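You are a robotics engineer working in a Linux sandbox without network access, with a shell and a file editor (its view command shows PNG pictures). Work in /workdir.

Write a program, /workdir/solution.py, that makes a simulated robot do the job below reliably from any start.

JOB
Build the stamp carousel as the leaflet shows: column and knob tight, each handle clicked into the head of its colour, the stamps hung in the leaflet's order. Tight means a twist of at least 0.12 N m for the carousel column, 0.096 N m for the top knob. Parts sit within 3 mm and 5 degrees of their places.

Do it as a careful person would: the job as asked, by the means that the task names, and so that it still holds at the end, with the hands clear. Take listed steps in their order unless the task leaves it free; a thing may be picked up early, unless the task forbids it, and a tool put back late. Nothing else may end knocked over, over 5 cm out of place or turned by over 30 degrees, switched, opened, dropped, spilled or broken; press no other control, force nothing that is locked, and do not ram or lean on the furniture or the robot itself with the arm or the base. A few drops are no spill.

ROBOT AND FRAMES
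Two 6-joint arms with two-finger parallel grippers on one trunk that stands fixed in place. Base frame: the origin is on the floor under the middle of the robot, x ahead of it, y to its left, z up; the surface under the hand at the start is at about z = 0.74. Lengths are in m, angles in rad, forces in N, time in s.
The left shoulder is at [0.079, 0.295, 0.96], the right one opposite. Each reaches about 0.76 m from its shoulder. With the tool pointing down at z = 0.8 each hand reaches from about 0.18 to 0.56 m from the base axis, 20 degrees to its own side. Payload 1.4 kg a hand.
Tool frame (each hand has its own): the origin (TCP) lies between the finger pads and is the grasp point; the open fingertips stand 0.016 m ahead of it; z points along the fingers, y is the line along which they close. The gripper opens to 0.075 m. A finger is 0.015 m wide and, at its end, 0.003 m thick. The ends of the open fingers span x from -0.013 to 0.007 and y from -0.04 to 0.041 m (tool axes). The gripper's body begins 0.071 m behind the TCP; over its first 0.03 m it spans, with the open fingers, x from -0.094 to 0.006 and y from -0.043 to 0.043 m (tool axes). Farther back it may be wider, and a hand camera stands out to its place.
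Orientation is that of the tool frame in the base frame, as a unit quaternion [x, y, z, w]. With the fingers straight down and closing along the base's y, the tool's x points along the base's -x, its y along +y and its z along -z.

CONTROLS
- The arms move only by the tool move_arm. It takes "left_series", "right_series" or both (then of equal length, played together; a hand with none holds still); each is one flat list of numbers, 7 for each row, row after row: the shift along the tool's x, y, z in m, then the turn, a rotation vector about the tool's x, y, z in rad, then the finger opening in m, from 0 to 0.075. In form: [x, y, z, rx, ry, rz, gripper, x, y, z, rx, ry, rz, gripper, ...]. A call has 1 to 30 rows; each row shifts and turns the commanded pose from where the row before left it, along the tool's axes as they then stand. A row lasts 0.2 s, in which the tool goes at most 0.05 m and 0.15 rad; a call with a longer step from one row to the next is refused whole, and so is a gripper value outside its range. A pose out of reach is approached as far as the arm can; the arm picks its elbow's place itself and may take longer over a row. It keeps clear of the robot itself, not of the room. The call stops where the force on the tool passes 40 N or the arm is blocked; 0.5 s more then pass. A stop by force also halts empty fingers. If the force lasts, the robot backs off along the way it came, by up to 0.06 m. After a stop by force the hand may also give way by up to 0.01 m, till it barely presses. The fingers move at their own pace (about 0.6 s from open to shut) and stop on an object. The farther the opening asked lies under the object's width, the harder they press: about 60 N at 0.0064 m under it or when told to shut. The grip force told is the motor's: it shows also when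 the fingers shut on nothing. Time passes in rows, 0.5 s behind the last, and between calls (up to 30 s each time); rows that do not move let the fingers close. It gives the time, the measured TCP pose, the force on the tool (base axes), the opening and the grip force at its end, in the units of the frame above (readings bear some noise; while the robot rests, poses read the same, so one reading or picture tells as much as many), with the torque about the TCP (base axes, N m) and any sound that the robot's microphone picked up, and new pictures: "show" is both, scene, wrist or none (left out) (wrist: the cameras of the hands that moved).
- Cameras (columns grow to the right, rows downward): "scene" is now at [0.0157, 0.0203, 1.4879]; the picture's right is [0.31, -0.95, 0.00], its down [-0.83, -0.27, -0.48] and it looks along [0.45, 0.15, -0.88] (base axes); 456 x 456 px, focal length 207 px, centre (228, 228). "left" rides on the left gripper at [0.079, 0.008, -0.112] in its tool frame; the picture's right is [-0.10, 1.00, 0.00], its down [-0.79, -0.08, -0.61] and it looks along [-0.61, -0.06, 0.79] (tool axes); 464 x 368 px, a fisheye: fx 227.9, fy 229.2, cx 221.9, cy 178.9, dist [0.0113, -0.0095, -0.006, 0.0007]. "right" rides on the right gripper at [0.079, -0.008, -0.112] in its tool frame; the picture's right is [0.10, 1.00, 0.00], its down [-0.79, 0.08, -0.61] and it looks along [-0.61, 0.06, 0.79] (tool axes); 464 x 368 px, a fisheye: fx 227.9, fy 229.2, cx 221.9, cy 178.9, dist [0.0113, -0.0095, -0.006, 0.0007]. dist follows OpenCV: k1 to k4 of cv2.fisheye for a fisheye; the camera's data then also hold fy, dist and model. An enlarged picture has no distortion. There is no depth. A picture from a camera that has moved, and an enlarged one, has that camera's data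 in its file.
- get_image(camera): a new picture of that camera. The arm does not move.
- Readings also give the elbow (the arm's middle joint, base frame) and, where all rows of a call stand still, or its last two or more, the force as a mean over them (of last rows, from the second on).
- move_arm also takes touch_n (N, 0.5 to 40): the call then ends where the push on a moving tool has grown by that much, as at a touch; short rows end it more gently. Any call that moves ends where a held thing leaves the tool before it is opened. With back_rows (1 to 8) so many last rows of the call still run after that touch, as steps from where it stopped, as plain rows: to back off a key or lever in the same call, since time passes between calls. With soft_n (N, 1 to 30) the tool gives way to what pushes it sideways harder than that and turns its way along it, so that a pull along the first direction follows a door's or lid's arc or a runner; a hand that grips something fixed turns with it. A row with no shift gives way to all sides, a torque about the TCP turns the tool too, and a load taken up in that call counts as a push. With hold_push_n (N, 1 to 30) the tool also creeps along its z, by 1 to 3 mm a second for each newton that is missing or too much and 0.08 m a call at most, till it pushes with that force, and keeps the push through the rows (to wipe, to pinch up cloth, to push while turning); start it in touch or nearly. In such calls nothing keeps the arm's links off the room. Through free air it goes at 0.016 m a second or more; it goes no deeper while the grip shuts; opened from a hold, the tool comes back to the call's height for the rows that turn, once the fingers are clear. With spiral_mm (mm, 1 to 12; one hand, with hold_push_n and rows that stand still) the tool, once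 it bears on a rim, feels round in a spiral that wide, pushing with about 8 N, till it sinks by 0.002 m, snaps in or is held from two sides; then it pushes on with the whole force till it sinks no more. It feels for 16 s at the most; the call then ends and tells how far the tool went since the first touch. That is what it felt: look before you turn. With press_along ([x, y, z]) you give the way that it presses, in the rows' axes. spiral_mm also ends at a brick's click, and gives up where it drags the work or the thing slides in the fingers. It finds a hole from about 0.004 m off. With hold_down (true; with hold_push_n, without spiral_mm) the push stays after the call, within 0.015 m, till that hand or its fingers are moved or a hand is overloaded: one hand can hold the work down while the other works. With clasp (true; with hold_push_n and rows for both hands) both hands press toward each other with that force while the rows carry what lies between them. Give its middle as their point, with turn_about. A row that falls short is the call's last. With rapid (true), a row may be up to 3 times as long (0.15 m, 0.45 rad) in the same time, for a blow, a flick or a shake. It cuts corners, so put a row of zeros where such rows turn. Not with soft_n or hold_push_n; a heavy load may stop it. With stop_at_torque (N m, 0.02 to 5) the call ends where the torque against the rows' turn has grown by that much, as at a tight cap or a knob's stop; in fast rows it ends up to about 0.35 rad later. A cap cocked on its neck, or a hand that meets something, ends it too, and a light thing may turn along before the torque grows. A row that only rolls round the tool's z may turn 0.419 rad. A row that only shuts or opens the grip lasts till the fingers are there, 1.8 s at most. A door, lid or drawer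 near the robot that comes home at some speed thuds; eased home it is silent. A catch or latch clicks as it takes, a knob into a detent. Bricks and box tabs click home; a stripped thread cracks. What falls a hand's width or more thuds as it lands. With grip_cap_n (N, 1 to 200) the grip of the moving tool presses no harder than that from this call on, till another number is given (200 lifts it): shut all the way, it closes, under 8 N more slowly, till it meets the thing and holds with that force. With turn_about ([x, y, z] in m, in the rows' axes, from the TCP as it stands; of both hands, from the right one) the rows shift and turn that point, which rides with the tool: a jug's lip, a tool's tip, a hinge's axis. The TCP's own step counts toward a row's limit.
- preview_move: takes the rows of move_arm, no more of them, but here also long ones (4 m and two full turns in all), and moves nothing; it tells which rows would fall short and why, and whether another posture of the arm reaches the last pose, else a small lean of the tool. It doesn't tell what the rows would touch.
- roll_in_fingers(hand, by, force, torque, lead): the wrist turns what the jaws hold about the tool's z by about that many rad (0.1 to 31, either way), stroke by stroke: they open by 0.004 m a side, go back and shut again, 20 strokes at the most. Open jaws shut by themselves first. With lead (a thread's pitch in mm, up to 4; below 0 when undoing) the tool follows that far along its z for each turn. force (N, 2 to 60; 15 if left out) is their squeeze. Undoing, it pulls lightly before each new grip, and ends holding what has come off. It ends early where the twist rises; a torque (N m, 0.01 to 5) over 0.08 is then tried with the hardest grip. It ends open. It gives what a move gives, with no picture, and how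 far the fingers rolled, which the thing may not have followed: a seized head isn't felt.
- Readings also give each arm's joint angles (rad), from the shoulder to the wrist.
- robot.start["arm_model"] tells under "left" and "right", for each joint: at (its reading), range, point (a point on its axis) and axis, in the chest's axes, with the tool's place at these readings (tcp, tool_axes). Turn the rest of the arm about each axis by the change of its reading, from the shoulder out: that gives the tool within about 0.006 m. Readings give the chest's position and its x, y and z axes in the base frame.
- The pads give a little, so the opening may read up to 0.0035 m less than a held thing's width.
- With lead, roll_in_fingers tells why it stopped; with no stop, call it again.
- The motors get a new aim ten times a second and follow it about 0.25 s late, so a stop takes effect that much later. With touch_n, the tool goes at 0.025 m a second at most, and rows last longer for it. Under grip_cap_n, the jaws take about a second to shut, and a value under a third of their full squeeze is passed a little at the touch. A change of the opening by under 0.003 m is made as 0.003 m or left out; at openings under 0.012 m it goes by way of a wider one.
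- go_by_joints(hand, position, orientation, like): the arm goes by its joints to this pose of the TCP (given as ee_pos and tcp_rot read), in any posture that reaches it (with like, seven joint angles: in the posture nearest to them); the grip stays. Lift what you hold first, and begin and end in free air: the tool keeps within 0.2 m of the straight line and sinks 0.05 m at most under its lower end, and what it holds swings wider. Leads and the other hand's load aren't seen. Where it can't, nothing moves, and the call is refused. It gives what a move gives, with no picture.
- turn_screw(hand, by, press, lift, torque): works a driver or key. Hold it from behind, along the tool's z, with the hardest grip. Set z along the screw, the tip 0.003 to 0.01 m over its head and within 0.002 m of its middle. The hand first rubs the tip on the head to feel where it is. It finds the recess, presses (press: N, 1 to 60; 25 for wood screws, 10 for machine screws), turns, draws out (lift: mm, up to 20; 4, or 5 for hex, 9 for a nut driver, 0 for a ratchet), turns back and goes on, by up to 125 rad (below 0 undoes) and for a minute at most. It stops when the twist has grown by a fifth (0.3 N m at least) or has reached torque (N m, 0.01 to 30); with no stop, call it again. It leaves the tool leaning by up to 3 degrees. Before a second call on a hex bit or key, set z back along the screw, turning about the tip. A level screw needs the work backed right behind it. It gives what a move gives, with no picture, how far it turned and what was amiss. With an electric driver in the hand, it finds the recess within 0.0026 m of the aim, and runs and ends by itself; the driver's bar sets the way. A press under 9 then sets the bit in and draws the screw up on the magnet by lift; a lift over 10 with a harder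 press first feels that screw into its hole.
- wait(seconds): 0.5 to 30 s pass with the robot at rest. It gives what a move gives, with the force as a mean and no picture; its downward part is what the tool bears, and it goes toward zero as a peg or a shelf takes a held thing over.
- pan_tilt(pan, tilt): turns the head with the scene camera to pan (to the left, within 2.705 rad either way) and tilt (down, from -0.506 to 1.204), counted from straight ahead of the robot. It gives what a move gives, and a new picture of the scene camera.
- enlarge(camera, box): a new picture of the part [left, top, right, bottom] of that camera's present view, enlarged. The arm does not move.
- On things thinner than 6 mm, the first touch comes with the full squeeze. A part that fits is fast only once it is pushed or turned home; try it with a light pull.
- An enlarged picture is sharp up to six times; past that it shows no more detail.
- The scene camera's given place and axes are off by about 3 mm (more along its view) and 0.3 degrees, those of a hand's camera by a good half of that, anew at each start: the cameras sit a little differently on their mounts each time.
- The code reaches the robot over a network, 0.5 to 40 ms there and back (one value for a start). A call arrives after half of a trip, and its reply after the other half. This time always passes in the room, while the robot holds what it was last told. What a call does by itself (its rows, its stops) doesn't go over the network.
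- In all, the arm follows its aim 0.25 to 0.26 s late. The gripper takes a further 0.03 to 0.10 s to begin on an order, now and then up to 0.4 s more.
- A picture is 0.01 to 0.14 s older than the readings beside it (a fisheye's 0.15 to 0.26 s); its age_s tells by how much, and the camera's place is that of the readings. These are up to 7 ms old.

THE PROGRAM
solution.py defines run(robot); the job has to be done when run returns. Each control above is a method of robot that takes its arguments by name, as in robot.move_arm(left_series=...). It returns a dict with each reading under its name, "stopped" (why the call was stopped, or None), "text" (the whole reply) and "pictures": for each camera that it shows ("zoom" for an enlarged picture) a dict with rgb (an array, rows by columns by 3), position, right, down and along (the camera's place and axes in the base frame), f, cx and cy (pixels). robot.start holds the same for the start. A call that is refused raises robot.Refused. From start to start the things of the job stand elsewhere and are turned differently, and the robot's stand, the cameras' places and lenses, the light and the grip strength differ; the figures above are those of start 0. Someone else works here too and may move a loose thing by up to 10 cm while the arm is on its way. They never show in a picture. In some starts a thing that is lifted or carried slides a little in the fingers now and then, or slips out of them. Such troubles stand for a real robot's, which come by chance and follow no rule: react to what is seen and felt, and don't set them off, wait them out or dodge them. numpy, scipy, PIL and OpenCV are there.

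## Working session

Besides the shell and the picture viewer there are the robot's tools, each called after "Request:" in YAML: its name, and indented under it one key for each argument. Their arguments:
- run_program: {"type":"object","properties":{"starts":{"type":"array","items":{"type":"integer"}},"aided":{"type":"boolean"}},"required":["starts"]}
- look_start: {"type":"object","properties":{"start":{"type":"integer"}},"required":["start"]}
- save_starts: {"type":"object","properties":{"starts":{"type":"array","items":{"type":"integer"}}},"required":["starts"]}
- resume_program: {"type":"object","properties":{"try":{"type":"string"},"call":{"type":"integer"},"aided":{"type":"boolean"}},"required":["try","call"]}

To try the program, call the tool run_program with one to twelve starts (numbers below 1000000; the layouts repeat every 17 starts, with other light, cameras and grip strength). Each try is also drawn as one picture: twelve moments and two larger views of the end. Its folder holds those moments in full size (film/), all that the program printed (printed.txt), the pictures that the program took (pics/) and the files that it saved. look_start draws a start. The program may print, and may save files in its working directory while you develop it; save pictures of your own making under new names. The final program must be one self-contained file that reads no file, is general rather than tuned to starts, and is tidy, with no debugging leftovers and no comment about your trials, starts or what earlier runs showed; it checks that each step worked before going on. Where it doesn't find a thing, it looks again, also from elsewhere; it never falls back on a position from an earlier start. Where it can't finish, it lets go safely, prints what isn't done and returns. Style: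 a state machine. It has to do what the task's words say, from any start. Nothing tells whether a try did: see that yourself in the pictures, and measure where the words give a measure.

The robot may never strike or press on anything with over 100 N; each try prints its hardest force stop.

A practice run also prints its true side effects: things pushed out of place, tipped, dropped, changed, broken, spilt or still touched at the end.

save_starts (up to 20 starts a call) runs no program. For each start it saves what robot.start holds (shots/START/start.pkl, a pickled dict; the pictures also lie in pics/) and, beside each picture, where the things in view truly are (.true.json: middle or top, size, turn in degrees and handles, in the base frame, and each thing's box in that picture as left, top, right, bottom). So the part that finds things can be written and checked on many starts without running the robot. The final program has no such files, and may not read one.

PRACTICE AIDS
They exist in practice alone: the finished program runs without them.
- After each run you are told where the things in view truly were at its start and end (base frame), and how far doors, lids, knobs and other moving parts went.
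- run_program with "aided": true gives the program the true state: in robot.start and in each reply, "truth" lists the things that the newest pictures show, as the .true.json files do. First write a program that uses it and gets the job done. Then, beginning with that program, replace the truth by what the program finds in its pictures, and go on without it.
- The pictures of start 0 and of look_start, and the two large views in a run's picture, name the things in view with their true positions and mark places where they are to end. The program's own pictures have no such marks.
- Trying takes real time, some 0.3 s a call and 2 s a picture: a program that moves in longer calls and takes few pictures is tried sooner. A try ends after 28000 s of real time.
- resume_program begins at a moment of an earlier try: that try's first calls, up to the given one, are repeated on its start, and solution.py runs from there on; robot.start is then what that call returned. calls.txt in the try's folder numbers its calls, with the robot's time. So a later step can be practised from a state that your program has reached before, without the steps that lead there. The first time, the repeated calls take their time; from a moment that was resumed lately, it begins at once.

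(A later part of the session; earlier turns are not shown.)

View /workdir/runs/046_start0/film.png

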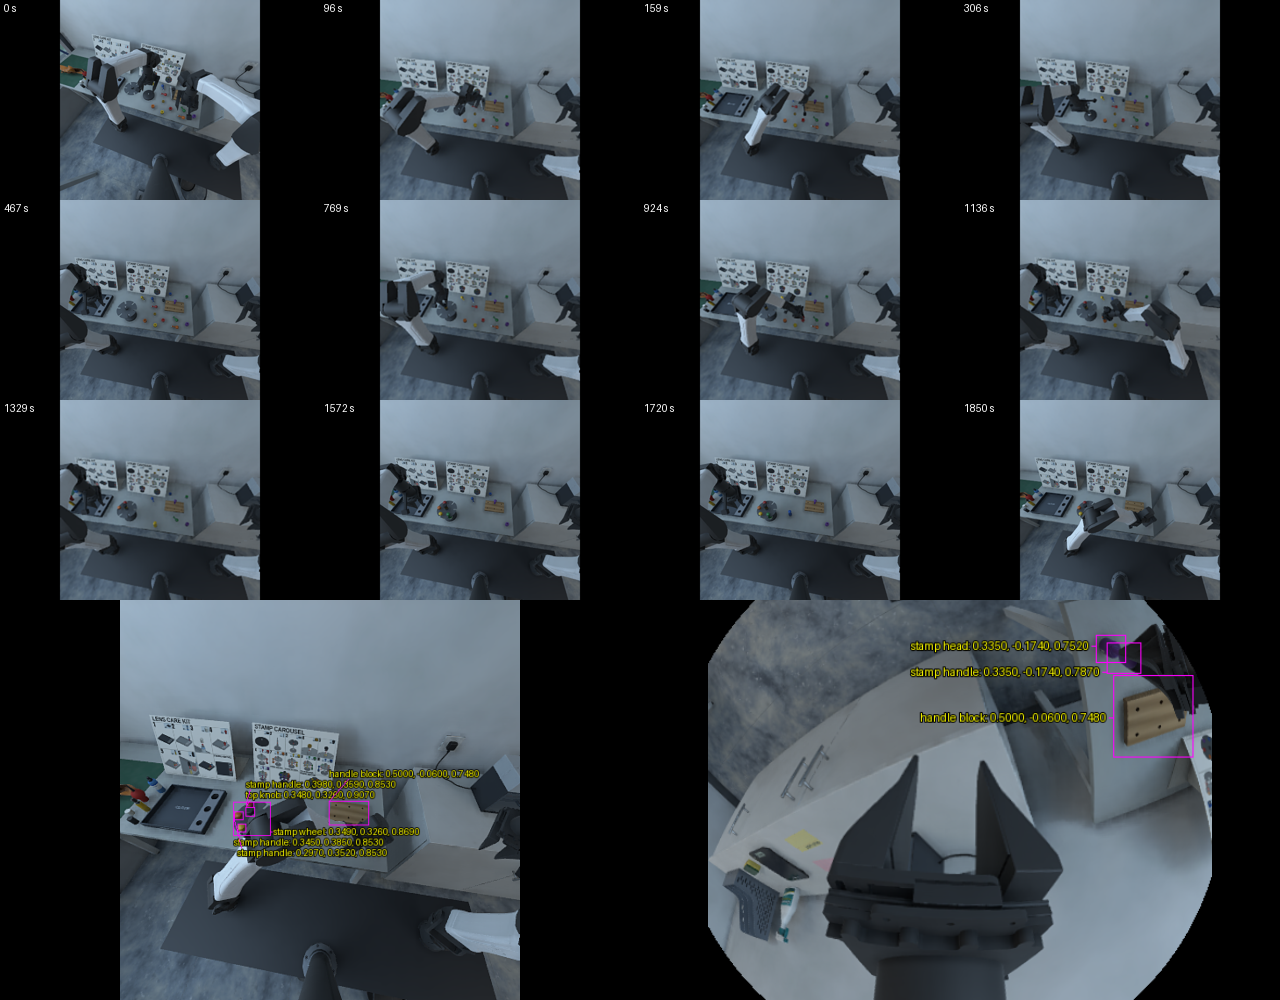

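```bash
cd /workdir/runs/046_start0; sed -n '1,/== \[400\]/p' log.txt | cut -c1-150 | grep -v "^  \[[0-9]*\] locate(0) 0.[89]" | head -230
```

```text
== [2] LOOK ['column']  robot 2 s, real 1 s
== [14] CALIBRATE ['column']  robot 10 s, real 26 s
  [15] locate(40) 0.95 [ 1.2  1.5 -2.3 -5.4 15.4 40.3]
  [16] locate(40) 0.94 [ 1.4 -2.7  1.5 -9.1  3.2  0.7]
  [17] locate(20) 0.96 [-4.4  0.5 -1.5 -9.1 -2.5  0.5]
  [18] locate(20) 0.97 [ 1.6  1.5 -0.1  1.9  5.1 -1.4]
  [19] locate(12) 0.93 [-0.2  0.4  0.   5.5 -1.7 -0.1]
  [20] locate(12) 0.95 [-0.9  0.3  0.6 -4.8  1.7  2.1]
  [22] locate(40) 0.86 [-1.6  0.2 -0.1  3.9 20.5 23. ]
  [23] locate(40) 0.89 [ 1.3  0.5 -1.5  6.9 -7.4  2.2]
  [24] locate(20) 0.89 [-2.3  0.8 -0.7 -2.6 -3.1  2.4]
  [25] locate(20) 0.94 [ 2.1 -0.6 -0.2 -4.4  2.1  2.3]
  [26] locate(12) 0.85 [-0.8 -0.1  0.5 -4.3 -2.9  2.6]
  [27] locate(12) 0.83 [ 0.1 -0.1 -0.4 -3.1  3.5 -1.2]
== [27] SLIDE_FOOT ['column']  robot 102 s, real 124 s
  [27] take foot left grip 0 lean -5 merit -0.96 at [416.4 266.  740. ]
  [28] sight foot 1.00 [-0.2 -0.2  0.  -0. ]
  [29] settle(0) [ 0.5 -0.   0.3  1.3 -2.2 -0.8]
  [31] settle(1) [  0.4   0.1  -0.4  -3.    1.4 -11.6]
  [32] took: opening 7.0 (width 7.8)
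  [40] sight foot 1.00 [-6.2  2.1  0.  -0. ]
== [40] LOOK ['column']  robot 135 s, real 157 s
== [50] MOUNT ['column']  robot 139 s, real 168 s
  [50] take column left grip 1 lean -55 merit -0.62 at [509.   68.7 751.6]
  [51] sight column 0.64 [-0.6 -0.7 -0.  -6.7]
  [53] settle(1) [ 0.7  0.1  0.5 -0.7 -2.3  1.9]
  [54] settle(0) [ 0.2  0.   0.8 -6.6 -5.  -1.6]
  [55] took: opening 16.8 (width 18.0)
  [56] put column at [406.8 204.5 800. ]
  [58] hold 0.69 [-0.1 -0.2  0.  -0.   0.2 -0. ]
  [62] sight column 0.80 [ 0.8  0.8 -0.  -0. ]
== [62] LOOK ['column']  robot 176 s, real 206 s
== [73] MOUNT ['column']  robot 186 s, real 220 s
  [73] take column left grip 0 lean 0 merit -0.24 at [409.2 205.4 800. ]
  [74] sight column 0.75 [ 0.2  0.1 -0.  -0. ]
  [75] settle(0) [-0.2 -0.4  0.7  1.4  1.9  0.1]
  [76] settle(0) [ 0.3 -0.4  0.8  0.4  0.2 -3.7]
  [77] took: opening 17.1 (width 18.0)
  [80] hold 0.87 [-1.   0.1 -0.   0.5  1.5 -0. ]
  [81] lower 39.3 () -> [ 0.   1.2 40.6] [1.  3.3]
  [85] lower 30.3 (1.0,) -> [-0.6 -0.4 34. ] [1.8 2.3]
  [86] lower 39.3 () -> [ 0.5 -0.1 40.3] [-3.   0.8]
  [91] lower 30.3 (1.0,) -> [ 1.1  0.4 29.2] [-3.3 -1. ]
  [92] lower 26.3 (3.0,) -> [ 1.3  0.7 27. ] [-3.8 -0.8]
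== [92] TIGHTEN ['column']  robot 230 s, real 270 s
  [94] twist 1.85 -> 0.01 Nm [ 1.1  1.  27.4] open 29.7
  [95] lower 27.0 () -> [ 0.1 -0.6 27.3] [0.5 1.8]
  [97] twist 0.90 -> 0.09 Nm [ 1.4  0.3 26.6] open 17.1
  [98] twist 0.00 -> 0.04 Nm [ 0.7 -0.9 26.3] open 17.1
  [99] twist -0.90 -> 0.08 Nm [ 1.2 -0.1 26.6] open 17.1
  [100] twist -1.85 -> -0.01 Nm [ 2.   0.3 25.9] open 17.1
  [103] twist 1.85 -> -0.04 Nm [ 0.8  1.1 26.3] open 30.1
  [104] lower 25.9 () -> [ 0.8 -0.3 26.3] [-1.8  3.7]
  [106] twist 0.90 -> 0.06 Nm [ 0.6 -0.1 25.8] open 17.1
  [107] twist 0.00 -> 0.07 Nm [-0.   0.2 25.8] open 17.1
  [108] twist -0.90 -> 0.01 Nm [ 0.6 -0.  25.4] open 17.1
  [109] twist -1.85 -> 0.01 Nm [ 2.2 -0.1 25.1] open 17.1
  [112] twist 1.85 -> -0.03 Nm [ 1.4  0.8 24.2] open 30.1
  [113] lower 25.1 () -> [ 0.6 -0.6 25.2] [-0.2  4.8]
  [115] twist 0.90 -> 0.03 Nm [ 0.7 -0.6 24.9] open 17.1
  [116] twist 0.00 -> 0.06 Nm [ 0.3 -0.6 24.7] open 17.1
  [117] twist -0.90 -> 0.01 Nm [ 0.1  0.1 24.5] open 17.1
  [118] twist -1.85 -> 0.04 Nm [ 2.   1.4 24.2] open 17.1
  [121] twist 1.85 -> -0.01 Nm [ 0.1  0.6 24.1] open 30.1
  [122] lower 24.2 () -> [-0.1 -0.7 24.2] [0.2 6.7]
  [124] twist 0.90 -> 0.03 Nm [ 1.  -0.1 24.2] open 17.1
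  [125] twist 0.00 -> 0.03 Nm [ 0.4 -0.3 24.2] open 17.1
  [126] twist -0.90 -> 0.03 Nm [ 0.5 -0.2 23.8] open 17.1
  [127] twist -1.85 -> 0.06 Nm [ 1.7  0.7 23.5] open 17.1
  [130] twist 1.85 -> -0.01 Nm [ 0.8  0.8 23.9] open 30.1
  [131] lower 23.5 () -> [-0.7 -0.8 23.1] [2.  4.5]
  [133] twist 0.90 -> 0.01 Nm [ 0.9  0.3 23.5] open 17.1
  [134] twist 0.00 -> 0.04 Nm [ 0.3 -0.8 23.2] open 17.1
  [135] twist -0.90 -> 0.04 Nm [ 0.7 -0.  23. ] open 17.1
  [136] twist -1.85 -> 0.03 Nm [ 2.2  0.5 22.9] open 17.1
  [139] twist 1.85 -> -0.01 Nm [-0.1  0.9 22.4] open 30.1
  [140] lower 22.9 () -> [ 0.1  0.1 22.5] [3.6 2.8]
  [142] twist 0.90 -> 0.07 Nm [ 1.3  0.6 22.7] open 17.1
  [143] twist 0.00 -> 0.00 Nm [ 1.   0.1 22.5] open 17.1
  [144] twist -0.90 -> 0.05 Nm [ 1.  -0.9 22.4] open 17.1
  [145] twist -1.85 -> -0.00 Nm [ 1.7 -0.1 21.8] open 17.1
  [148] twist 1.85 -> 0.01 Nm [ 1.6  0.4 22.7] open 30.1
  [149] lower 21.8 () -> [-0.9 -0.1 21.7] [2.2 0.6]
  [151] twist 0.90 -> 0.05 Nm [ 0.8  0.8 21.8] open 17.1
  [152] twist 0.00 -> 0.05 Nm [ 0.7 -0.4 21.5] open 17.1
  [153] twist -0.90 -> 0.00 Nm [ 1.1 -0.6 21.3] open 17.1
  [154] twist -1.85 -> 0.28 Nm [ 1.4 -3.  20.8] open 17.1
  [156] twist -1.00 -> 0.04 Nm [ 0.1 -1.4 20.9] open 30.1
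  [157] lower 20.8 () -> [-0.3 -1.5 20.8] [-0.9  7.2]
  [159] twist -1.30 -> 0.31 Nm [ 2.6 -1.1 20.4] open 17.1
  [161] twist 0.20 -> 0.06 Nm [ 0.2 -0.9 20.5] open 30.1
  [162] lower 20.4 () -> [ 1.4 -0.7 19.9] [-4.2  7.2]
  [164] twist -0.10 -> 0.32 Nm [ 1.6  0.2 20.4] open 17.1
  [166] twist 1.40 -> 0.06 Nm [ 0.1 -0.9 20.6] open 30.1
  [167] lower 20.4 () -> [ 0.1 -0.9 20.6] [0.4 4.9]
  [169] twist 1.10 -> 0.26 Nm [ 0.2  0.9 20.2] open 17.1
== [172] LOOK ['wheel']  robot 421 s, real 489 s
  [182] sight foot 1.00 [0.4 0.1 0.  0. ]
== [182] MOUNT ['wheel']  robot 426 s, real 498 s
  [182] take wheel left grip 0 lean 0 merit -0.39 at [440.5 451.9 740. ]
  [183] sight wheel 0.90 [-0.1  0.  -0.  -0.4]
  [184] settle(0) [ 0.1  0.  -0.2 -0.7 -1.2  0.6]
  [187] settle(2) [ -1.2  -2.2  -1.6 -13.9   3.8   5.2]
  [188] took: opening 26.9 (width 28.0)
  [190] locate(0) 0.79 [-0.3 -0.4 -0.2  0.5  1.9 -3. ]
  [191] hold 0.95 [-0.1 -0.1 -0.  -2.2 -0.   0.5]
  [192] lower 135.0 () -> [  1.1   0.3 135.5] [-7.2  6.4]
  [194] lower 126.0 (1.0,) -> [  0.9   0.3 124.9] [1.6 8.4]
  [195] lower 94.0 (1,) -> [ 0.1  0.4 94.8] [0.7 7.9]
  [198] sight wheel 0.94 [-0.  -0.  -0.   1.5]
== [198] LOOK ['collar']  robot 463 s, real 544 s
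  [208] sight foot 0.88 [ 0.3  0.1 -0.  -0.2]
== [208] MOUNT ['collar']  robot 467 s, real 552 s
  [208] take collar left grip 0 lean 0 merit -0.50 at [393.6 113.6 745.5]
  [209] locate(0) 0.77 [-1.2 -0.1 -0.8  2.   3.6 -2.7]
  [209] sight collar 0.92 [ 0.2  0.  -0.  -0. ]
  [212] settle(2) [ 0.2 -0.6  1.1 -1.6 -6.2 -2.6]
  [215] settle(2) [-0.5 -0.1  1.5 -2.  -2.2 -3.2]
  [216] took: opening 21.0 (width 23.8)
  [219] hold 0.97 [ 0.3 -0.  -0.   0.2 -0.2 -0. ]
  [220] lower 135.0 () -> [  0.4   0.8 134.8] [-4.4  6.1]
  [224] lower 126.0 (1.0,) -> [ -0.1   0.1 124. ] [7.7 9.1]
  [225] lower 118.0 (1,) -> [ -0.2   0.3 120.2] [-0.2  6.2]
  [228] locate(0) 0.79 [ 0.4 -0.4  0.1  0.9 -0.9 -1.1]
  [228] sight collar 0.90 [-0.  -0.  -0.  -0.3]
== [228] LOOK ['knob']  robot 510 s, real 605 s
  [238] sight foot 0.86 [ 0.   0.  -0.   0.1]
== [238] MOUNT ['knob']  robot 514 s, real 614 s
  [238] take knob left grip 0 lean 35 merit -0.26 at [549.   54.5 758. ]
  [239] sight knob 0.98 [ 0.2  0.1 -0.  -0. ]
  [243] settle(3) [-0.5 -0.5  1.1 -6.3 -0.5 -6.8]
  [245] settle(1) [ -0.    0.2  -0.5 -10.7  -1.9   2.9]
  [246] took: opening 28.7 (width 29.4)
  [247] put knob at [376.8 114.5 758. ]
  [248] hold 0.89 [-0.3 -0.2  0.   0.  -0.  -0. ]
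  [252] sight knob 1.00 [ 0.8  0.5 -0.   0. ]
== [252] LOOK ['knob']  robot 551 s, real 652 s
  [262] sight foot 0.87 [-0. -0. -0.  0.]
== [262] MOUNT ['knob']  robot 558 s, real 662 s
  [262] take knob left grip 0 lean 0 merit -0.10 at [377.4 113.8 758. ]
  [263] sight knob 1.00 [-0.1  0.4 -0.  -0. ]
  [265] settle(1) [ 0.3  0.6  0.4 -0.6 -0.5  1.7]
  [267] settle(1) [-0.5  0.1  0.5 -5.6  1.   3.2]
  [268] took: opening 29.0 (width 29.4)
  [271] hold 0.64 [ 0.2 -0.1 -0.   0.4  0.8 -0. ]
  [272] lower 147.0 () -> [ -0.1   0.4 147.1] [6.  0.9]
  [275] lower 138.0 (1.0,) -> [ -1.2  -0.3 138.5] [12.1  5.3]
  [276] lower 134.0 (3.0,) -> [ -1.3  -0.3 138.4] [2.7 4.5]
== [276] TIGHTEN ['knob']  robot 590 s, real 698 s
  [278] twist 1.85 -> 0.08 Nm [  0.4   1.7 139.2] open 40.9
  [279] lower 138.4 () -> [  0.3   1.6 139.2] [4.2 4.1]
  [281] twist 0.90 -> 0.05 Nm [  0.    0.9 137.9] open 29.0
  [282] twist 0.00 -> 0.02 Nm [  0.7   0.2 137.6] open 29.0
  [283] twist -0.90 -> 0.08 Nm [  0.5  -1.1 137.7] open 29.0
  [284] twist -1.85 -> 0.04 Nm [ -1.   -1.1 137.5] open 29.0
  [287] twist 1.85 -> 0.02 Nm [  0.4   1.  137.8] open 40.9
  [288] lower 137.5 () -> [  0.5   1.1 137.8] [3.2 2.3]
  [290] twist 0.90 -> 0.00 Nm [ -0.1   1.2 137.4] open 28.7
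  [291] twist 0.00 -> 0.02 Nm [  0.9  -0.1 137. ] open 28.7
  [292] twist -0.90 -> 0.06 Nm [  0.2  -0.8 136.9] open 28.7
  [293] twist -1.85 -> -0.01 Nm [ -0.8  -1.  136.4] open 28.7
  [296] twist 1.85 -> 0.01 Nm [  0.5   0.1 136.6] open 41.6
  [297] lower 136.4 () -> [  0.4   0.2 136.6] [5.9 5.3]
  [299] twist 0.90 -> 0.02 Nm [ -0.2   0.2 136. ] open 29.0
  [300] twist 0.00 -> 0.06 Nm [  0.2  -0.1 135.7] open 29.0
  [301] twist -0.90 -> 0.06 Nm [ -0.1  -0.4 135.7] open 29.0
  [302] twist -1.85 -> -0.01 Nm [ -0.9  -0.5 135.2] open 29.0
  [305] twist 1.85 -> 0.05 Nm [ -0.1   1.2 135.2] open 40.9
  [306] lower 135.2 () -> [ -0.3   1.2 135. ] [8.9 5.9]
  [308] twist 0.90 -> 0.04 Nm [ -0.1   0.7 135.3] open 29.0
  [309] twist 0.00 -> 0.06 Nm [  0.3   0.3 134.8] open 29.0
  [310] twist -0.90 -> 0.09 Nm [  0.5  -1.  134.5] open 29.0
  [311] twist -1.85 -> -0.01 Nm [ -1.1  -1.1 134.4] open 29.0
  [314] twist 1.85 -> 0.05 Nm [  0.    0.1 134.8] open 42.0
  [315] lower 134.4 () -> [ -0.1   0.1 134.7] [11.3  4. ]
  [317] twist 0.90 -> 0.05 Nm [ -0.7  -0.1 134.3] open 29.0
  [318] twist 0.00 -> 0.06 Nm [ -0.7  -0.6 133.9] open 29.0
  [319] twist -0.90 -> 0.05 Nm [ -0.7  -0.1 133.6] open 29.0
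  [320] twist -1.85 -> -0.01 Nm [ -0.7  -0.1 133.2] open 29.0
  [323] twist 1.85 -> 0.06 Nm [ -0.3   0.9 133.3] open 42.0
  [324] lower 133.2 () -> [ -0.4   1.  133.3] [11.9  6.3]
  [326] twist 0.90 -> 0.07 Nm [  0.1   0.4 132.9] open 29.0
  [327] twist 0.00 -> 0.05 Nm [  0.5   0.3 132.4] open 29.0
  [328] twist -0.90 -> 0.02 Nm [  0.5  -1.  132.3] open 29.0
  [329] twist -1.85 -> 0.01 Nm [ -1.3  -0.9 132.2] open 29.0
  [332] twist 1.85 -> 0.04 Nm [  0.6   1.  132.4] open 40.9
  [333] lower 132.2 () -> [  0.6   1.2 132.4] [10.4  6.8]
  [335] twist 0.90 -> 0.03 Nm [ -0.3   1.4 131.7] open 28.7
  [336] twist 0.00 -> 0.06 Nm [  0.5  -0.3 131.7] open 28.7
  [337] twist -0.90 -> 0.06 Nm [  0.2  -1.1 131.1] open 28.7
  [338] twist -1.85 -> 0.05 Nm [ -1.1  -1.1 130.9] open 28.7
  [341] twist 1.85 -> 0.06 Nm [ -0.2   1.6 131. ] open 41.6
  [342] lower 130.9 () -> [ -0.    1.  130.9] [12.9  6.4]
  [344] twist 0.90 -> 0.05 Nm [ -0.2   1.  130.7] open 29.0
  [345] twist 0.00 -> 0.04 Nm [  0.9  -0.  130.2] open 29.0
  [346] twist -0.90 -> 0.05 Nm [  0.4  -0.9 129.8] open 29.0
  [347] twist -1.85 -> 0.01 Nm [ -1.4  -1.5 129.8] open 29.0
  [350] twist 1.85 -> 0.02 Nm [  0.3   0.3 130.2] open 40.9
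  [351] lower 129.8 () -> [  0.2   0.5 130.2] [10.7  6.9]
  [353] twist 0.90 -> 0.05 Nm [ -0.7   0.5 129.5] open 29.0
  [354] twist 0.00 -> 0.05 Nm [ -0.   -0.2 129.2] open 29.0
  [355] twist -0.90 -> 0.06 Nm [ -0.1  -0.7 129.2] open 29.0
  [356] twist -1.85 -> -0.00 Nm [ -1.2  -0.7 128.9] open 29.0
  [359] twist 1.85 -> 0.02 Nm [  0.2   0.5 129. ] open 42.0
  [360] lower 128.9 () -> [  0.1   0.7 128.9] [15.2  6.7]
  [362] twist 0.90 -> 0.04 Nm [ -0.6   0.4 128.4] open 29.0
  [363] twist 0.00 -> 0.05 Nm [ -0.2   0.1 128.3] open 29.0
  [364] twist -0.90 -> 0.06 Nm [ -0.2  -0.6 128.1] open 28.7
  [365] twist -1.85 -> -0.04 Nm [ -1.1  -0.4 127.7] open 29.0
  [368] twist 1.85 -> 0.02 Nm [ -0.4   1.2 127.1] open 42.0
  [369] lower 127.7 () -> [ -0.3   0.9 127.1] [15.2  6.7]
  [371] twist 0.90 -> 0.08 Nm [ -0.3   0.5 127.6] open 29.0
  [372] twist 0.00 -> 0.20 Nm [ -0.9  -1.3 126.9] open 28.7
  [374] twist -1.00 -> -0.03 Nm [  0.    0.1 127.7] open 41.6
  [375] lower 126.9 () -> [  0.1   0.8 127.7] [9.6 8.9]
  [377] twist -1.30 -> 0.23 Nm [  0.4  -3.1 126.5] open 28.7
  [379] twist 0.20 -> 0.08 Nm [ -0.3  -0.6 126.1] open 41.6
  [380] lower 126.5 () -> [ -0.3  -0.6 126.2] [12.6 12. ]
  [382] twist -0.10 -> 0.30 Nm [  1.1  -1.3 126.4] open 29.0
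  [384] twist 1.40 -> 0.07 Nm [ -0.3  -0.3 126.9] open 40.9
  [385] lower 126.4 () -> [ -0.4  -0.2 126.6] [13.2  7. ]
  [387] twist 1.10 -> 0.37 Nm [ -0.8   0.7 126. ] open 29.0
== [390] LOOK ['red stamp']  robot 874 s, real 1086 s
  [400] sight foot 0.82 [-0.4 -0.  -0.  -1.2]
== [400] JOIN ['red stamp']  robot 878 s, real 1095 s
```

```bash
cd /workdir/runs/046_start0; sed -n '/== \[400\]/,$p' log.txt | cut -c1-150 | grep -v "^  \[[0-9]*\] locate(0) 0.[89]" | grep -v "settle(0)" | head -290
```

```text
== [400] JOIN ['red stamp']  robot 878 s, real 1095 s
  [400] take red handle left grip 1 lean 60 merit -0.70 at [466.2 112.8 753.6]
  [401] sight red handle 0.85 [-0.5  0.1 -0.  -4.6]
  [405] settle(3) [-0.5 -1.   2.5 -7.9  7.5 -5. ]
  [408] settle(2) [-1.6  0.3 -1.   4.6  3.7 -8.7]
  [409] took: opening 25.2 (width 26.0)
  [412] hold 0.91 [ 0.  -0.1  0.   0.3 -0.1 -0.6]
  [412] sight red head 0.65 [ 0.4 -0.1 -0.  -0. ]
  [413] lower 28.7 () -> [-0.5 -2.1 30.8] [ 4.6 11.4]
  [420] lower 19.7 (1.0,) -> [-1.5  0.4 19.4] [7.7 1.1]
  [421] lower 13.7 (2,) -> [-2.3  1.7 15.2] [10.8 -1.6]
  [422] lower 13.7 (7,) -> [-3.4  0.1 15.2] [18.   1.9]
  [423] lower 13.7 (11,) -> [-2.3 -0.4 16. ] [12.4  8.6]
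  [424] heard: snap
  [424] lower 13.7 (14,) -> [-2.5 -0.2 15.2] [12.9  8.4]
== [427] LOOK ['red stamp']  robot 936 s, real 1160 s
  [438] sight foot 0.83 [-0.  -0.  -0.   0.1]
  [438] confirm moved red stamp [-2.7  2.3  0.  -0. ]
== [438] HANG ['red stamp']  robot 949 s, real 1176 s
  [438] take red stamp left grip 0 lean 10 merit -0.10 at [337.6  33.1 805.2]
  [439] sight red stamp 0.89 [ 0.4  0.4  0.  -0. ]
  [443] settle(3) [ -0.9  -0.8   0.5 -10.8   9.    1.1]
  [446] settle(2) [  0.2  -1.6   2.8 -11.8   2.9   2.1]
  [447] took: opening 24.8 (width 26.0)
  [448] STOPPED: stopped in row 6 (left hand): the held thing left the tool; the commanded pose is now the measured one
!! [449] Setback: the left arm stopped: stopped in row 6 (left hand): the held thing left the tool; the commanded pose is now the measured one
== [449] RECOVER ['red stamp']  robot 972 s, real 1195 s
== [452] LOOK ['red stamp']  robot 977 s, real 1199 s
  [462] sight foot 0.84 [-0. -0. -0. -0.]
  [462] sought red stamp: (array([341. ,  35.2, 805.2]), 'tilt 0', 'moved 23.6')
== [462] HANG ['red stamp']  robot 982 s, real 1209 s
  [462] take red stamp left grip 0 lean 10 merit -0.10 at [341.   35.2 805.2]
  [463] sight red stamp 0.80 [ 0.4  0.4 -0.  -0. ]
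  [466] settle(2) [ 0.1 -0.7  0.5  3.2 -3.1 -2. ]
  [468] took: opening 25.2 (width 26.0)
  [472] sight wheel 0.83 [ 0.  -0.  -0.  -1.2]
  [473] hold 0.71 [-0.2  0.3  0.  -1.1 -0.2  0.2]
  [475] settle(1) [ 0.6  0.2  0.1 -0.4  2.3  3. ]
  [477] settle(1) [-0.3  0.1  0.3  1.5  2.7  6.9]
  [481] locate(0) 0.65 [ 0.3  1.6 -0.1  1.5 -1.6  1.1]
  [481] locate(12) 0.73 [ -1.    1.1   0.6   6.3 -18.8  -4.5]
  [481] sight wheel 0.68 [ 0.6 -0.2  0.  11.2]
  [482] sight red stamp 0.70 [-0.2  1.  -0.   0. ]
== [482] LOOK ['orange stamp']  robot 1028 s, real 1270 s
  [492] sight foot 0.63 [  0.1   0.5  -0.  -11.3]
== [492] JOIN ['orange stamp']  robot 1035 s, real 1278 s
  [492] take orange handle right grip 0 lean -85 merit -0.11 at [297.1 -90.9 753.6]
  [493] sight orange handle 0.92 [-0.2  0.  -0.  -4.7]
  [496] settle(1) [ 0.5  0.4  1.1  2.  -2.  -9.7]
  [497] took: opening 25.2 (width 26.0)
  [498] put orange handle at [376.3   8.1 753.6]
  [499] hold 0.92 [ 0.2  0.2 -0.  -0.  -0.1 -0.1]
  [503] sight orange handle 0.94 [ -3.1  -1.3   0.  -28.8]
== [503] LOOK ['orange stamp']  robot 1070 s, real 1318 s
  [514] sight foot 0.61 [-0.2 -0.2 -0.  -2.7]
== [514] JOIN ['orange stamp']  robot 1079 s, real 1330 s
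  [514] take orange handle right grip 0 lean 60 merit -0.35 at [374.4   6.3 753.6]
  [515] sight orange handle 0.95 [-0.2 -0.3 -0.   0.3]
  [519] settle(3) [ 0.9 -0.4  0.1  3.8 -3.2 -6.9]
  [521] settle(1) [-0.  -0.4  0.4 -7.5 -2.8 -9.4]
  [522] took: opening 25.2 (width 26.0)
  [526] hold 0.91 [-0.4 -0.1 -0.   0.1  0.3 -0.3]
  [526] sight orange head 0.87 [-0.1  0.7  0.  -0. ]
  [527] lower 28.7 () -> [ 0.1 -1.  27.5] [0.  3.4]
  [536] lower 19.7 (1.0,) -> [ 0.7  2.1 24.2] [  1.2 -14.6]
  [537] lower 28.7 () -> [ 1.6 -0.6 26.6] [-2.5 -3.2]
  [542] lower 19.7 (1.0,) -> [-0.1 -1.9 15.4] [3.4 8.8]
  [543] lower 13.7 (2,) -> [ 1.1 -0.6 15.6] [6.5 0.8]
  [544] lower 13.7 (7,) -> [-0.   1.3 17.2] [ 1.9 -9.6]
  [545] heard: snap
  [545] lower 13.7 (11,) -> [-0.4  2.4 17.8] [  0.9 -12.3]
== [548] LOOK ['orange stamp']  robot 1151 s, real 1414 s
  [558] sight foot 0.62 [-0.  -0.  -0.  -0.2]
== [558] HANG ['orange stamp']  robot 1158 s, real 1425 s
  [558] take orange stamp left grip 0 lean 0 merit -0.12 at [313.7 185.2 805.2]
  [559] locate(0) 0.54 [-0.1 -0.8  0.6 -2.3  0.7 -1.3]
  [559] locate(12) 0.74 [-0.8 -0.8 -0.5 -4.6 -9.6 -2.9]
  [559] sight orange stamp 0.88 [ 0.6 -1.7 -0.  -0. ]
  [561] settle(1) [ 0.5  0.6 -0.7  6.6 -2.1  3. ]
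  [564] settle(2) [-0.1  0.4 -0.4  2.8 -0.3 -1.5]
  [565] took: opening 25.2 (width 26.0)
  [568] locate(0) 0.61 [ 0.2  0.7 -0.3  3.5 -2.3 -4.8]
  [568] locate(12) 0.80 [  1.2  -0.4   1.2  12.  -25.1 -14.2]
  [569] sight wheel 0.79 [0.  0.  0.  0.6]
  [570] hold 0.73 [  0.4  -0.8   0.9   1.4 -26.4   0. ]
  [575] settle(3) [ 0.4 -0.2  0.8  1.4  4.2 -5.6]
  [579] locate(0) 0.78 [ 0.   0.9 -0.   5.5  1.8 -1.4]
  [579] sight wheel 0.84 [0.1 0.1 0.  7.8]
  [580] sight orange stamp 0.66 [ 0.9  2.1  0.  -0. ]
== [580] LOOK ['yellow stamp']  robot 1209 s, real 1498 s
  [590] sight foot 0.56 [-0.2 -0.7 -0.  11.2]
== [590] JOIN ['yellow stamp']  robot 1214 s, real 1507 s
  [590] take yellow handle left grip 0 lean 105 merit -0.23 at [556.1 277.5 753.6]
  [591] locate(0) 0.33 [-0.1 -0.2  0.4  0.5  0.1 -0.8]
  [591] locate(12) 0.85 [  0.9  -4.5   5.8   1.7 -31.  -20.9]
  [591] sight yellow handle 0.89 [-0.4  0.  -0.   0.2]
  [595] settle(3) [-0.6  0.3 -0.7  9.5  0.5  3. ]
  [597] settle(1) [-0.1 -0.4 -0.6 13.8 -5.2  8.3]
  [598] took: opening 25.2 (width 26.0)
  [599] put yellow handle at [376.3   8.1 753.6]
  [600] hold 0.89 [-0.   0.1  0.5  0.1 39.2  0.2]
  [604] sight yellow handle 0.88 [ -3.8  -1.5   0.  -37.3]
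== [604] LOOK ['yellow stamp']  robot 1256 s, real 1556 s
  [614] sight foot 0.57 [-0.1 -0.  -0.   0.6]
== [614] JOIN ['yellow stamp']  robot 1262 s, real 1567 s
  [614] take yellow handle right grip 0 lean 60 merit -0.42 at [371.1   7.  753.6]
  [615] sight yellow handle 0.93 [-0.   0.3  0.   0.5]
  [618] settle(2) [-0.3 -0.5 -1.4 -1.4  0.4 -4.7]
  [621] settle(2) [ 1.2  0.4  1.   4.  -2.  -6. ]
  [622] took: opening 25.2 (width 26.0)
  [626] hold 0.87 [ 0.7 -0.2 -0.   0.4  0.8 -0.6]
  [626] sight yellow head 0.82 [-0.   0.1  0.   0. ]
  [627] lower 28.7 () -> [ 0.8  0.7 28. ] [ 0.3 -1.9]
  [634] lower 19.7 (1.0,) -> [-0.4 -1.6 15.4] [-0.9 11.4]
  [635] lower 13.7 (2,) -> [-0.8 -0.8 15.5] [13.3 -3.4]
  [636] lower 13.7 (7,) -> [-1.7  0.9 16.3] [ 10.2 -15.6]
  [637] lower 13.7 (11,) -> [-1.6  1.5 17.4] [ 11.6 -15.7]
  [638] lower 13.7 (14,) -> [-3.   1.6 17.4] [ 13.5 -15.3]
  [639] heard: snap
  [639] lower 13.7 (17,) -> [-3.6  1.5 17.1] [ 16.8 -15.7]
== [642] LOOK ['yellow stamp']  robot 1323 s, real 1637 s
  [652] sight foot 0.55 [-0.   0.  -0.  -0.2]
== [652] HANG ['yellow stamp']  robot 1330 s, real 1647 s
  [652] take yellow stamp left grip 0 lean 0 merit -0.11 at [286.8  90.4 805.2]
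  [653] locate(0) 0.74 [ 0.9  0.7 -0.5  0.8 -1.3  1.2]
  [653] sight yellow stamp 0.88 [-0.5 -0.4 -0.  -0. ]
  [656] took: opening 25.2 (width 26.0)
  [659] locate(0) 0.59 [-0.8 -0.  -0.6  2.9  2.5 -1.5]
  [659] locate(12) 0.87 [ -1.1  -0.5  -0.1  27.  -15.5  -4.3]
  [660] sight wheel 0.87 [ 0.1 -0.1  0.  -1.5]
  [661] hold 0.76 [  0.2   0.   -0.1  -0.2 -15.6  -0. ]
  [665] settle(2) [0.  0.  1.2 2.7 5.5 4.9]
  [669] sight wheel 0.85 [-0.3  0.1 -0.   8.5]
  [670] sight yellow stamp 0.72 [-0.2  1.4  0.   0. ]
== [670] LOOK ['green stamp']  robot 1381 s, real 1723 s
  [680] sight foot 0.65 [ 0.5  0.   0.  18.8]
== [680] JOIN ['green stamp']  robot 1386 s, real 1733 s
  [680] take green head right grip 0 lean 45 merit -0.31 at [ 629.6 -175.5  752. ]
  [681] sight green head 0.92 [-0.1  0.4 -0.  -0. ]
  [684] settle(2) [-0.3 -0.6  0.4  5.9  1.6  0.9]
  [686] settle(1) [ 0.1  0.   0.9  3.8 -1.   0.4]
  [687] took: opening 29.0 (width 30.0)
  [688] put green head at [426.8 104.5 752. ]
  [689] hold 0.69 [-0.  -0.3  0.   0.  -0.  -0. ]
  [693] sight green head 0.89 [ 1.6  1.8  0.  -0. ]
== [693] LOOK ['green stamp']  robot 1430 s, real 1788 s
  [703] sight foot 0.65 [-0.  -0.1  0.   0.7]
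== [703] JOIN ['green stamp']  robot 1437 s, real 1799 s
  [703] take green handle left grip 1 lean 60 merit -0.71 at [359.4 -85.8 753.6]
  [705] locate(0) 0.44 [ 0.1 -0.1  0.3  0.1 -0.9 -2.5]
  [705] locate(12) 0.97 [ -2.1   4.2 -14.7  33.1 -16.5  -5.4]
  [705] sight green handle 0.87 [-0.4  0.2 -0.  -9.1]
  [708] settle(2) [ 0.2 -0.1 -0.2 -0.4 -0.2  1. ]
  [710] settle(1) [  0.    0.7  -0.7   5.1 -12.8  -7.6]
  [711] took: opening 25.2 (width 26.0)
  [715] hold 0.74 [ 0.8 -0.3 -0.   0.3  0.6 -0.5]
  [715] sight green head 0.83 [ 0.5 -0.3  0.  -0. ]
  [716] lower 28.7 () -> [-1.4 -0.  28. ] [ 5.2 -3.5]
  [719] lower 19.7 (1.0,) -> [-2.4  2.6 17.2] [ 10.7 -10.8]
  [720] lower 13.7 (2,) -> [-2.2  3.1 14.9] [  7.7 -11.5]
  [721] lower 13.7 (7,) -> [-1.3  2.  15.2] [ 3.1 -9.9]
  [722] lower 13.7 (11,) -> [ 0.1  1.  16.1] [-3.5 -4.5]
  [723] lower 13.7 (14,) -> [ 0.3  0.4 16.2] [-6.  -5.4]
  [724] lower 13.7 (17,) -> [ 0.5  1.3 15.8] [-8.  -6.2]
== [727] LOOK ['green stamp']  robot 1490 s, real 1864 s
  [737] sight foot 0.65 [-0.   0.1  0.  -0.1]
  [737] confirm moved green head [-3.2  1.1 -0.   0. ]
  [737] confirm moved green handle [-3.  1. -0.  0.]
== [737] PRESS ['green stamp']  robot 1496 s, real 1873 s
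  [737] take green handle left grip 0 lean 10 merit -0.11 at [427.8 107.  807.2]
  [738] sight green handle 0.80 [-0.3  0.7 -0.  -0. ]
  [741] took: opening 25.2 (width 26.0)
  [742] lower 13.7 (6,) -> [-0.1 -0.  15.2] [-0.2  1.3]
  [743] lower 13.7 (12,) -> [ 0.2 -0.4 15. ] [-1.9  1.1]
  [744] lower 13.7 (17,) -> [-0.  -0.4 14.7] [-0.5  1.6]
  [745] heard: snap
  [745] lower 13.7 (22,) -> [-0.1 -0.1 13.7] [0.3 0.9]
== [748] LOOK ['green stamp']  robot 1520 s, real 1898 s
  [758] sight foot 0.65 [-0.  -0.   0.   0.3]
== [758] HANG ['green stamp']  robot 1525 s, real 1907 s
  [758] take green stamp left grip 0 lean 10 merit -0.11 at [427.6 107.1 805.2]
  [759] sight green stamp 0.80 [-0.2  0.5  0.  -0. ]
  [761] settle(1) [ 0.3 -0.2  0.  -0.3  2.   2. ]
  [763] settle(1) [-0.5  0.3 -0.4  0.4  2.  -3. ]
  [764] took: opening 25.2 (width 26.0)
  [766] locate(0) 0.79 [-0.5 -0.6 -0.5 -2.8  0.9  0. ]
  [767] locate(0) 0.76 [-0.5  0.3 -0.5 -1.2 -0.   1.4]
  [767] sight wheel 0.74 [-1.6  0.2  0.  39.9]
  [768] hold 0.72 [-0.8 -0.1  0.  -0.3 -1.   0.1]
  [771] settle(1) [0.2 0.2 1.3 4.3 5.1 4.2]
  [775] locate(0) 0.60 [-0.4  0.4  0.1 -0.2  0.1  0.6]
  [775] locate(12) 0.78 [-1.4 -1.6  1.3  4.9 -2.3  0.9]
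  [775] sight wheel 0.71 [-0.3 -0.9  0.   7.7]
  [776] sight green stamp 0.52 [-0.8  0.1  0.   0.6]
== [776] LOOK ['blue stamp']  robot 1565 s, real 1968 s
  [786] sight foot 0.64 [  1.8   0.7   0.  -14.2]
== [786] JOIN ['blue stamp']  robot 1572 s, real 1976 s
  [786] take blue head right grip 0 lean 45 merit -0.55 at [642.3  -5.9 752. ]
  [787] sight blue head 0.92 [-0.1  0.4  0.  -0. ]
  [791] settle(3) [ 1.1  0.4  2.4  6.7 -4.3 -0.3]
  [794] settle(2) [-0.5 -0.4 -2.3  5.3  0.3 -7.3]
  [795] took: opening 28.3 (width 30.0)
  [796] put blue head at [376.8 154.5 752. ]
  [797] hold 0.70 [-1.5 -0.1 -0.  -0.  -0.   0. ]
  [801] sight blue head 0.93 [ 0.7 -0.3 -0.  -0. ]
== [801] LOOK ['blue stamp']  robot 1619 s, real 2032 s
  [811] sight foot 0.64 [-0.   0.   0.   0.4]
== [811] JOIN ['blue stamp']  robot 1626 s, real 2042 s
  [811] take blue handle left grip 0 lean 110 merit -0.24 at [557.5 170.5 753.6]
  [812] sight blue handle 0.90 [ 0.6  0.1  0.  -3.2]
  [815] took: opening 25.2 (width 26.0)
  [816] put blue handle at [366.3 -41.9 753.6]
  [817] hold 0.87 [-0.5  0.1 -0.   0.  -0.2  0.1]
  [821] sight blue handle 0.88 [ -5.7  -3.    0.  -57.5]
== [821] LOOK ['blue stamp']  robot 1662 s, real 2085 s
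  [831] sight foot 0.63 [-0. -0.  0. -0.]
== [831] JOIN ['blue stamp']  robot 1669 s, real 2096 s
  [831] take blue handle right grip 0 lean 58 merit -0.32 at [360.2 -44.2 753.6]
  [832] sight blue handle 0.93 [-0.5  0.6  0.   1.3]
  [836] settle(3) [ 0.7  0.2 -0.1  4.  -5.4  2. ]
  [838] took: opening 25.2 (width 26.0)
  [842] hold 0.88 [-0.1  0.  -0.   0.2  0.8 -0.3]
  [842] sight blue head 0.77 [ 0.2  0.2  0.  -0. ]
  [843] lower 28.7 () -> [ 1.5  0.7 30. ] [-1.4 -1.5]
  [847] lower 19.7 (1.0,) -> [-0.6 -2.6 15.2] [ 5.6 10.9]
  [848] lower 13.7 (2,) -> [ 0.2 -1.5 15.2] [-1.   8.2]
  [849] heard: snap
  [849] lower 13.7 (7,) -> [ 1.1 -1.7 14.8] [-2.8  5.2]
== [852] LOOK ['blue stamp']  robot 1714 s, real 2150 s
  [862] sight foot 0.63 [-0.  0.  0.  0.]
  [862] confirm moved blue stamp [ 0.2 -2.6  0.  -0. ]
== [862] HANG ['blue stamp']  robot 1720 s, real 2161 s
  [862] take blue stamp left grip 0 lean 0 merit -0.10 at [379.  152.7 805.2]
  [863] sight blue stamp 0.81 [-0.7  0.3  0.  -0. ]
  [867] settle(3) [-0.   0.5  0.7  0.9 -2.2  1. ]
  [870] settle(2) [-0.2  0.3  1.   4.3  3.8  8.4]
  [871] took: opening 25.2 (width 26.0)
  [872] STOPPED: stopped in row 8 (left hand): the held thing left the tool; the commanded pose is now the measured one
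!! [873] Setback: the left arm stopped: stopped in row 8 (left hand): the held thing left the tool; the commanded pose is now the measured one
== [873] RECOVER ['blue stamp']  robot 1743 s, real 2181 s
== [876] LOOK ['blue stamp']  robot 1748 s, real 2186 s
  [886] sight foot 0.65 [ 0.  -0.   0.  -0.1]
  [886] sought blue stamp: (array([383.6, 154.9, 805.2]), 'tilt 0', 'moved 20.5')
== [886] HANG ['blue stamp']  robot 1753 s, real 2196 s
  [886] take blue stamp left grip 0 lean 0 merit -0.11 at [383.6 154.9 805.2]
  [887] sight blue stamp 0.79 [-0.6  0.   0.  -0. ]
  [891] settle(3) [ 0.8 -0.4  0.3 -2.   1.5  4.2]
  [894] settle(2) [-1.   0.5 -0.5  2.9  4.8  7.8]
  [895] took: opening 25.2 (width 26.0)
  [897] locate(0) 0.65 [-0.4  0.5 -0.8 -1.7  3.6  1.3]
  [897] locate(12) 0.72 [-0.3  0.6 -0.4 -0.9 15.1  4.6]
  [898] locate(0) 0.68 [ 0.7 -0.2 -0.  -1.   0.5 -0.8]
  [898] sight wheel 0.62 [ 0.1  0.2  0.  -9.4]
  [899] hold 0.67 [ 0.1  0.4 -0.  -0.6  0.4 -0. ]
  [904] settle(3) [ 0.5  0.2  0.4 -1.5  2.9  3.9]
  [908] sight wheel 0.79 [-0.2  0.5 -0.  -8.7]
  [909] sight blue stamp 0.73 [-0.1  0.2 -0.   0.1]
== [909] LOOK ['purple stamp']  robot 1798 s, real 2260 s
  [919] sight foot 0.79 [ 0.3 -1.1 -0.   1.4]
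== [919] JOIN ['purple stamp']  robot 1804 s, real 2269 s
  [919] take purple handle left grip 0 lean 50 merit -0.28 at [529.5 -57.9 797.5]
  [920] sight purple handle 0.94 [ 0.4 -0.4 -0.   0. ]
  [923] settle(1) [ 0.2 -0.1 -0.4  1.4 -2.1 -3.4]
  [924] took: opening 25.2 (width 26.0)
  [927] hold 0.86 [-0.6  0.1 -0.   0.8  0.8 -0.9]
  [927] sight purple head 0.76 [ 0.2 -0.3  0.  -0. ]
  [928] lower 28.7 () -> [ 0.2 -0.1 29. ] [ 1.7 -1.4]
  [935] lower 19.7 (1.0,) -> [-1.6  3.4 14.9] [  9.5 -14.9]
  [936] lower 13.7 (2,) -> [-1.3  2.2 15.3] [ 3.  -6.8]
  [937] lower 13.7 (7,) -> [-1.7 -0.4 15.9] [2.8 1.4]
  [938] lower 13.7 (11,) -> [-1.  -2.7 17.8] [-4.5  9.3]
  [939] lower 13.7 (14,) -> [-1.8 -2.7 17.3] [-2.8  8.2]
  [940] STOPPED: stopped in row 5 (left hand): the arm was blocked; the commanded pose is now the measured one
!! [941] Setback: the left arm stopped: stopped in row 5 (left hand): the arm was blocked; the commanded pose is now the measured one
== [941] RECOVER ['purple stamp']  robot 1850 s, real 2328 s
END real 2328
```

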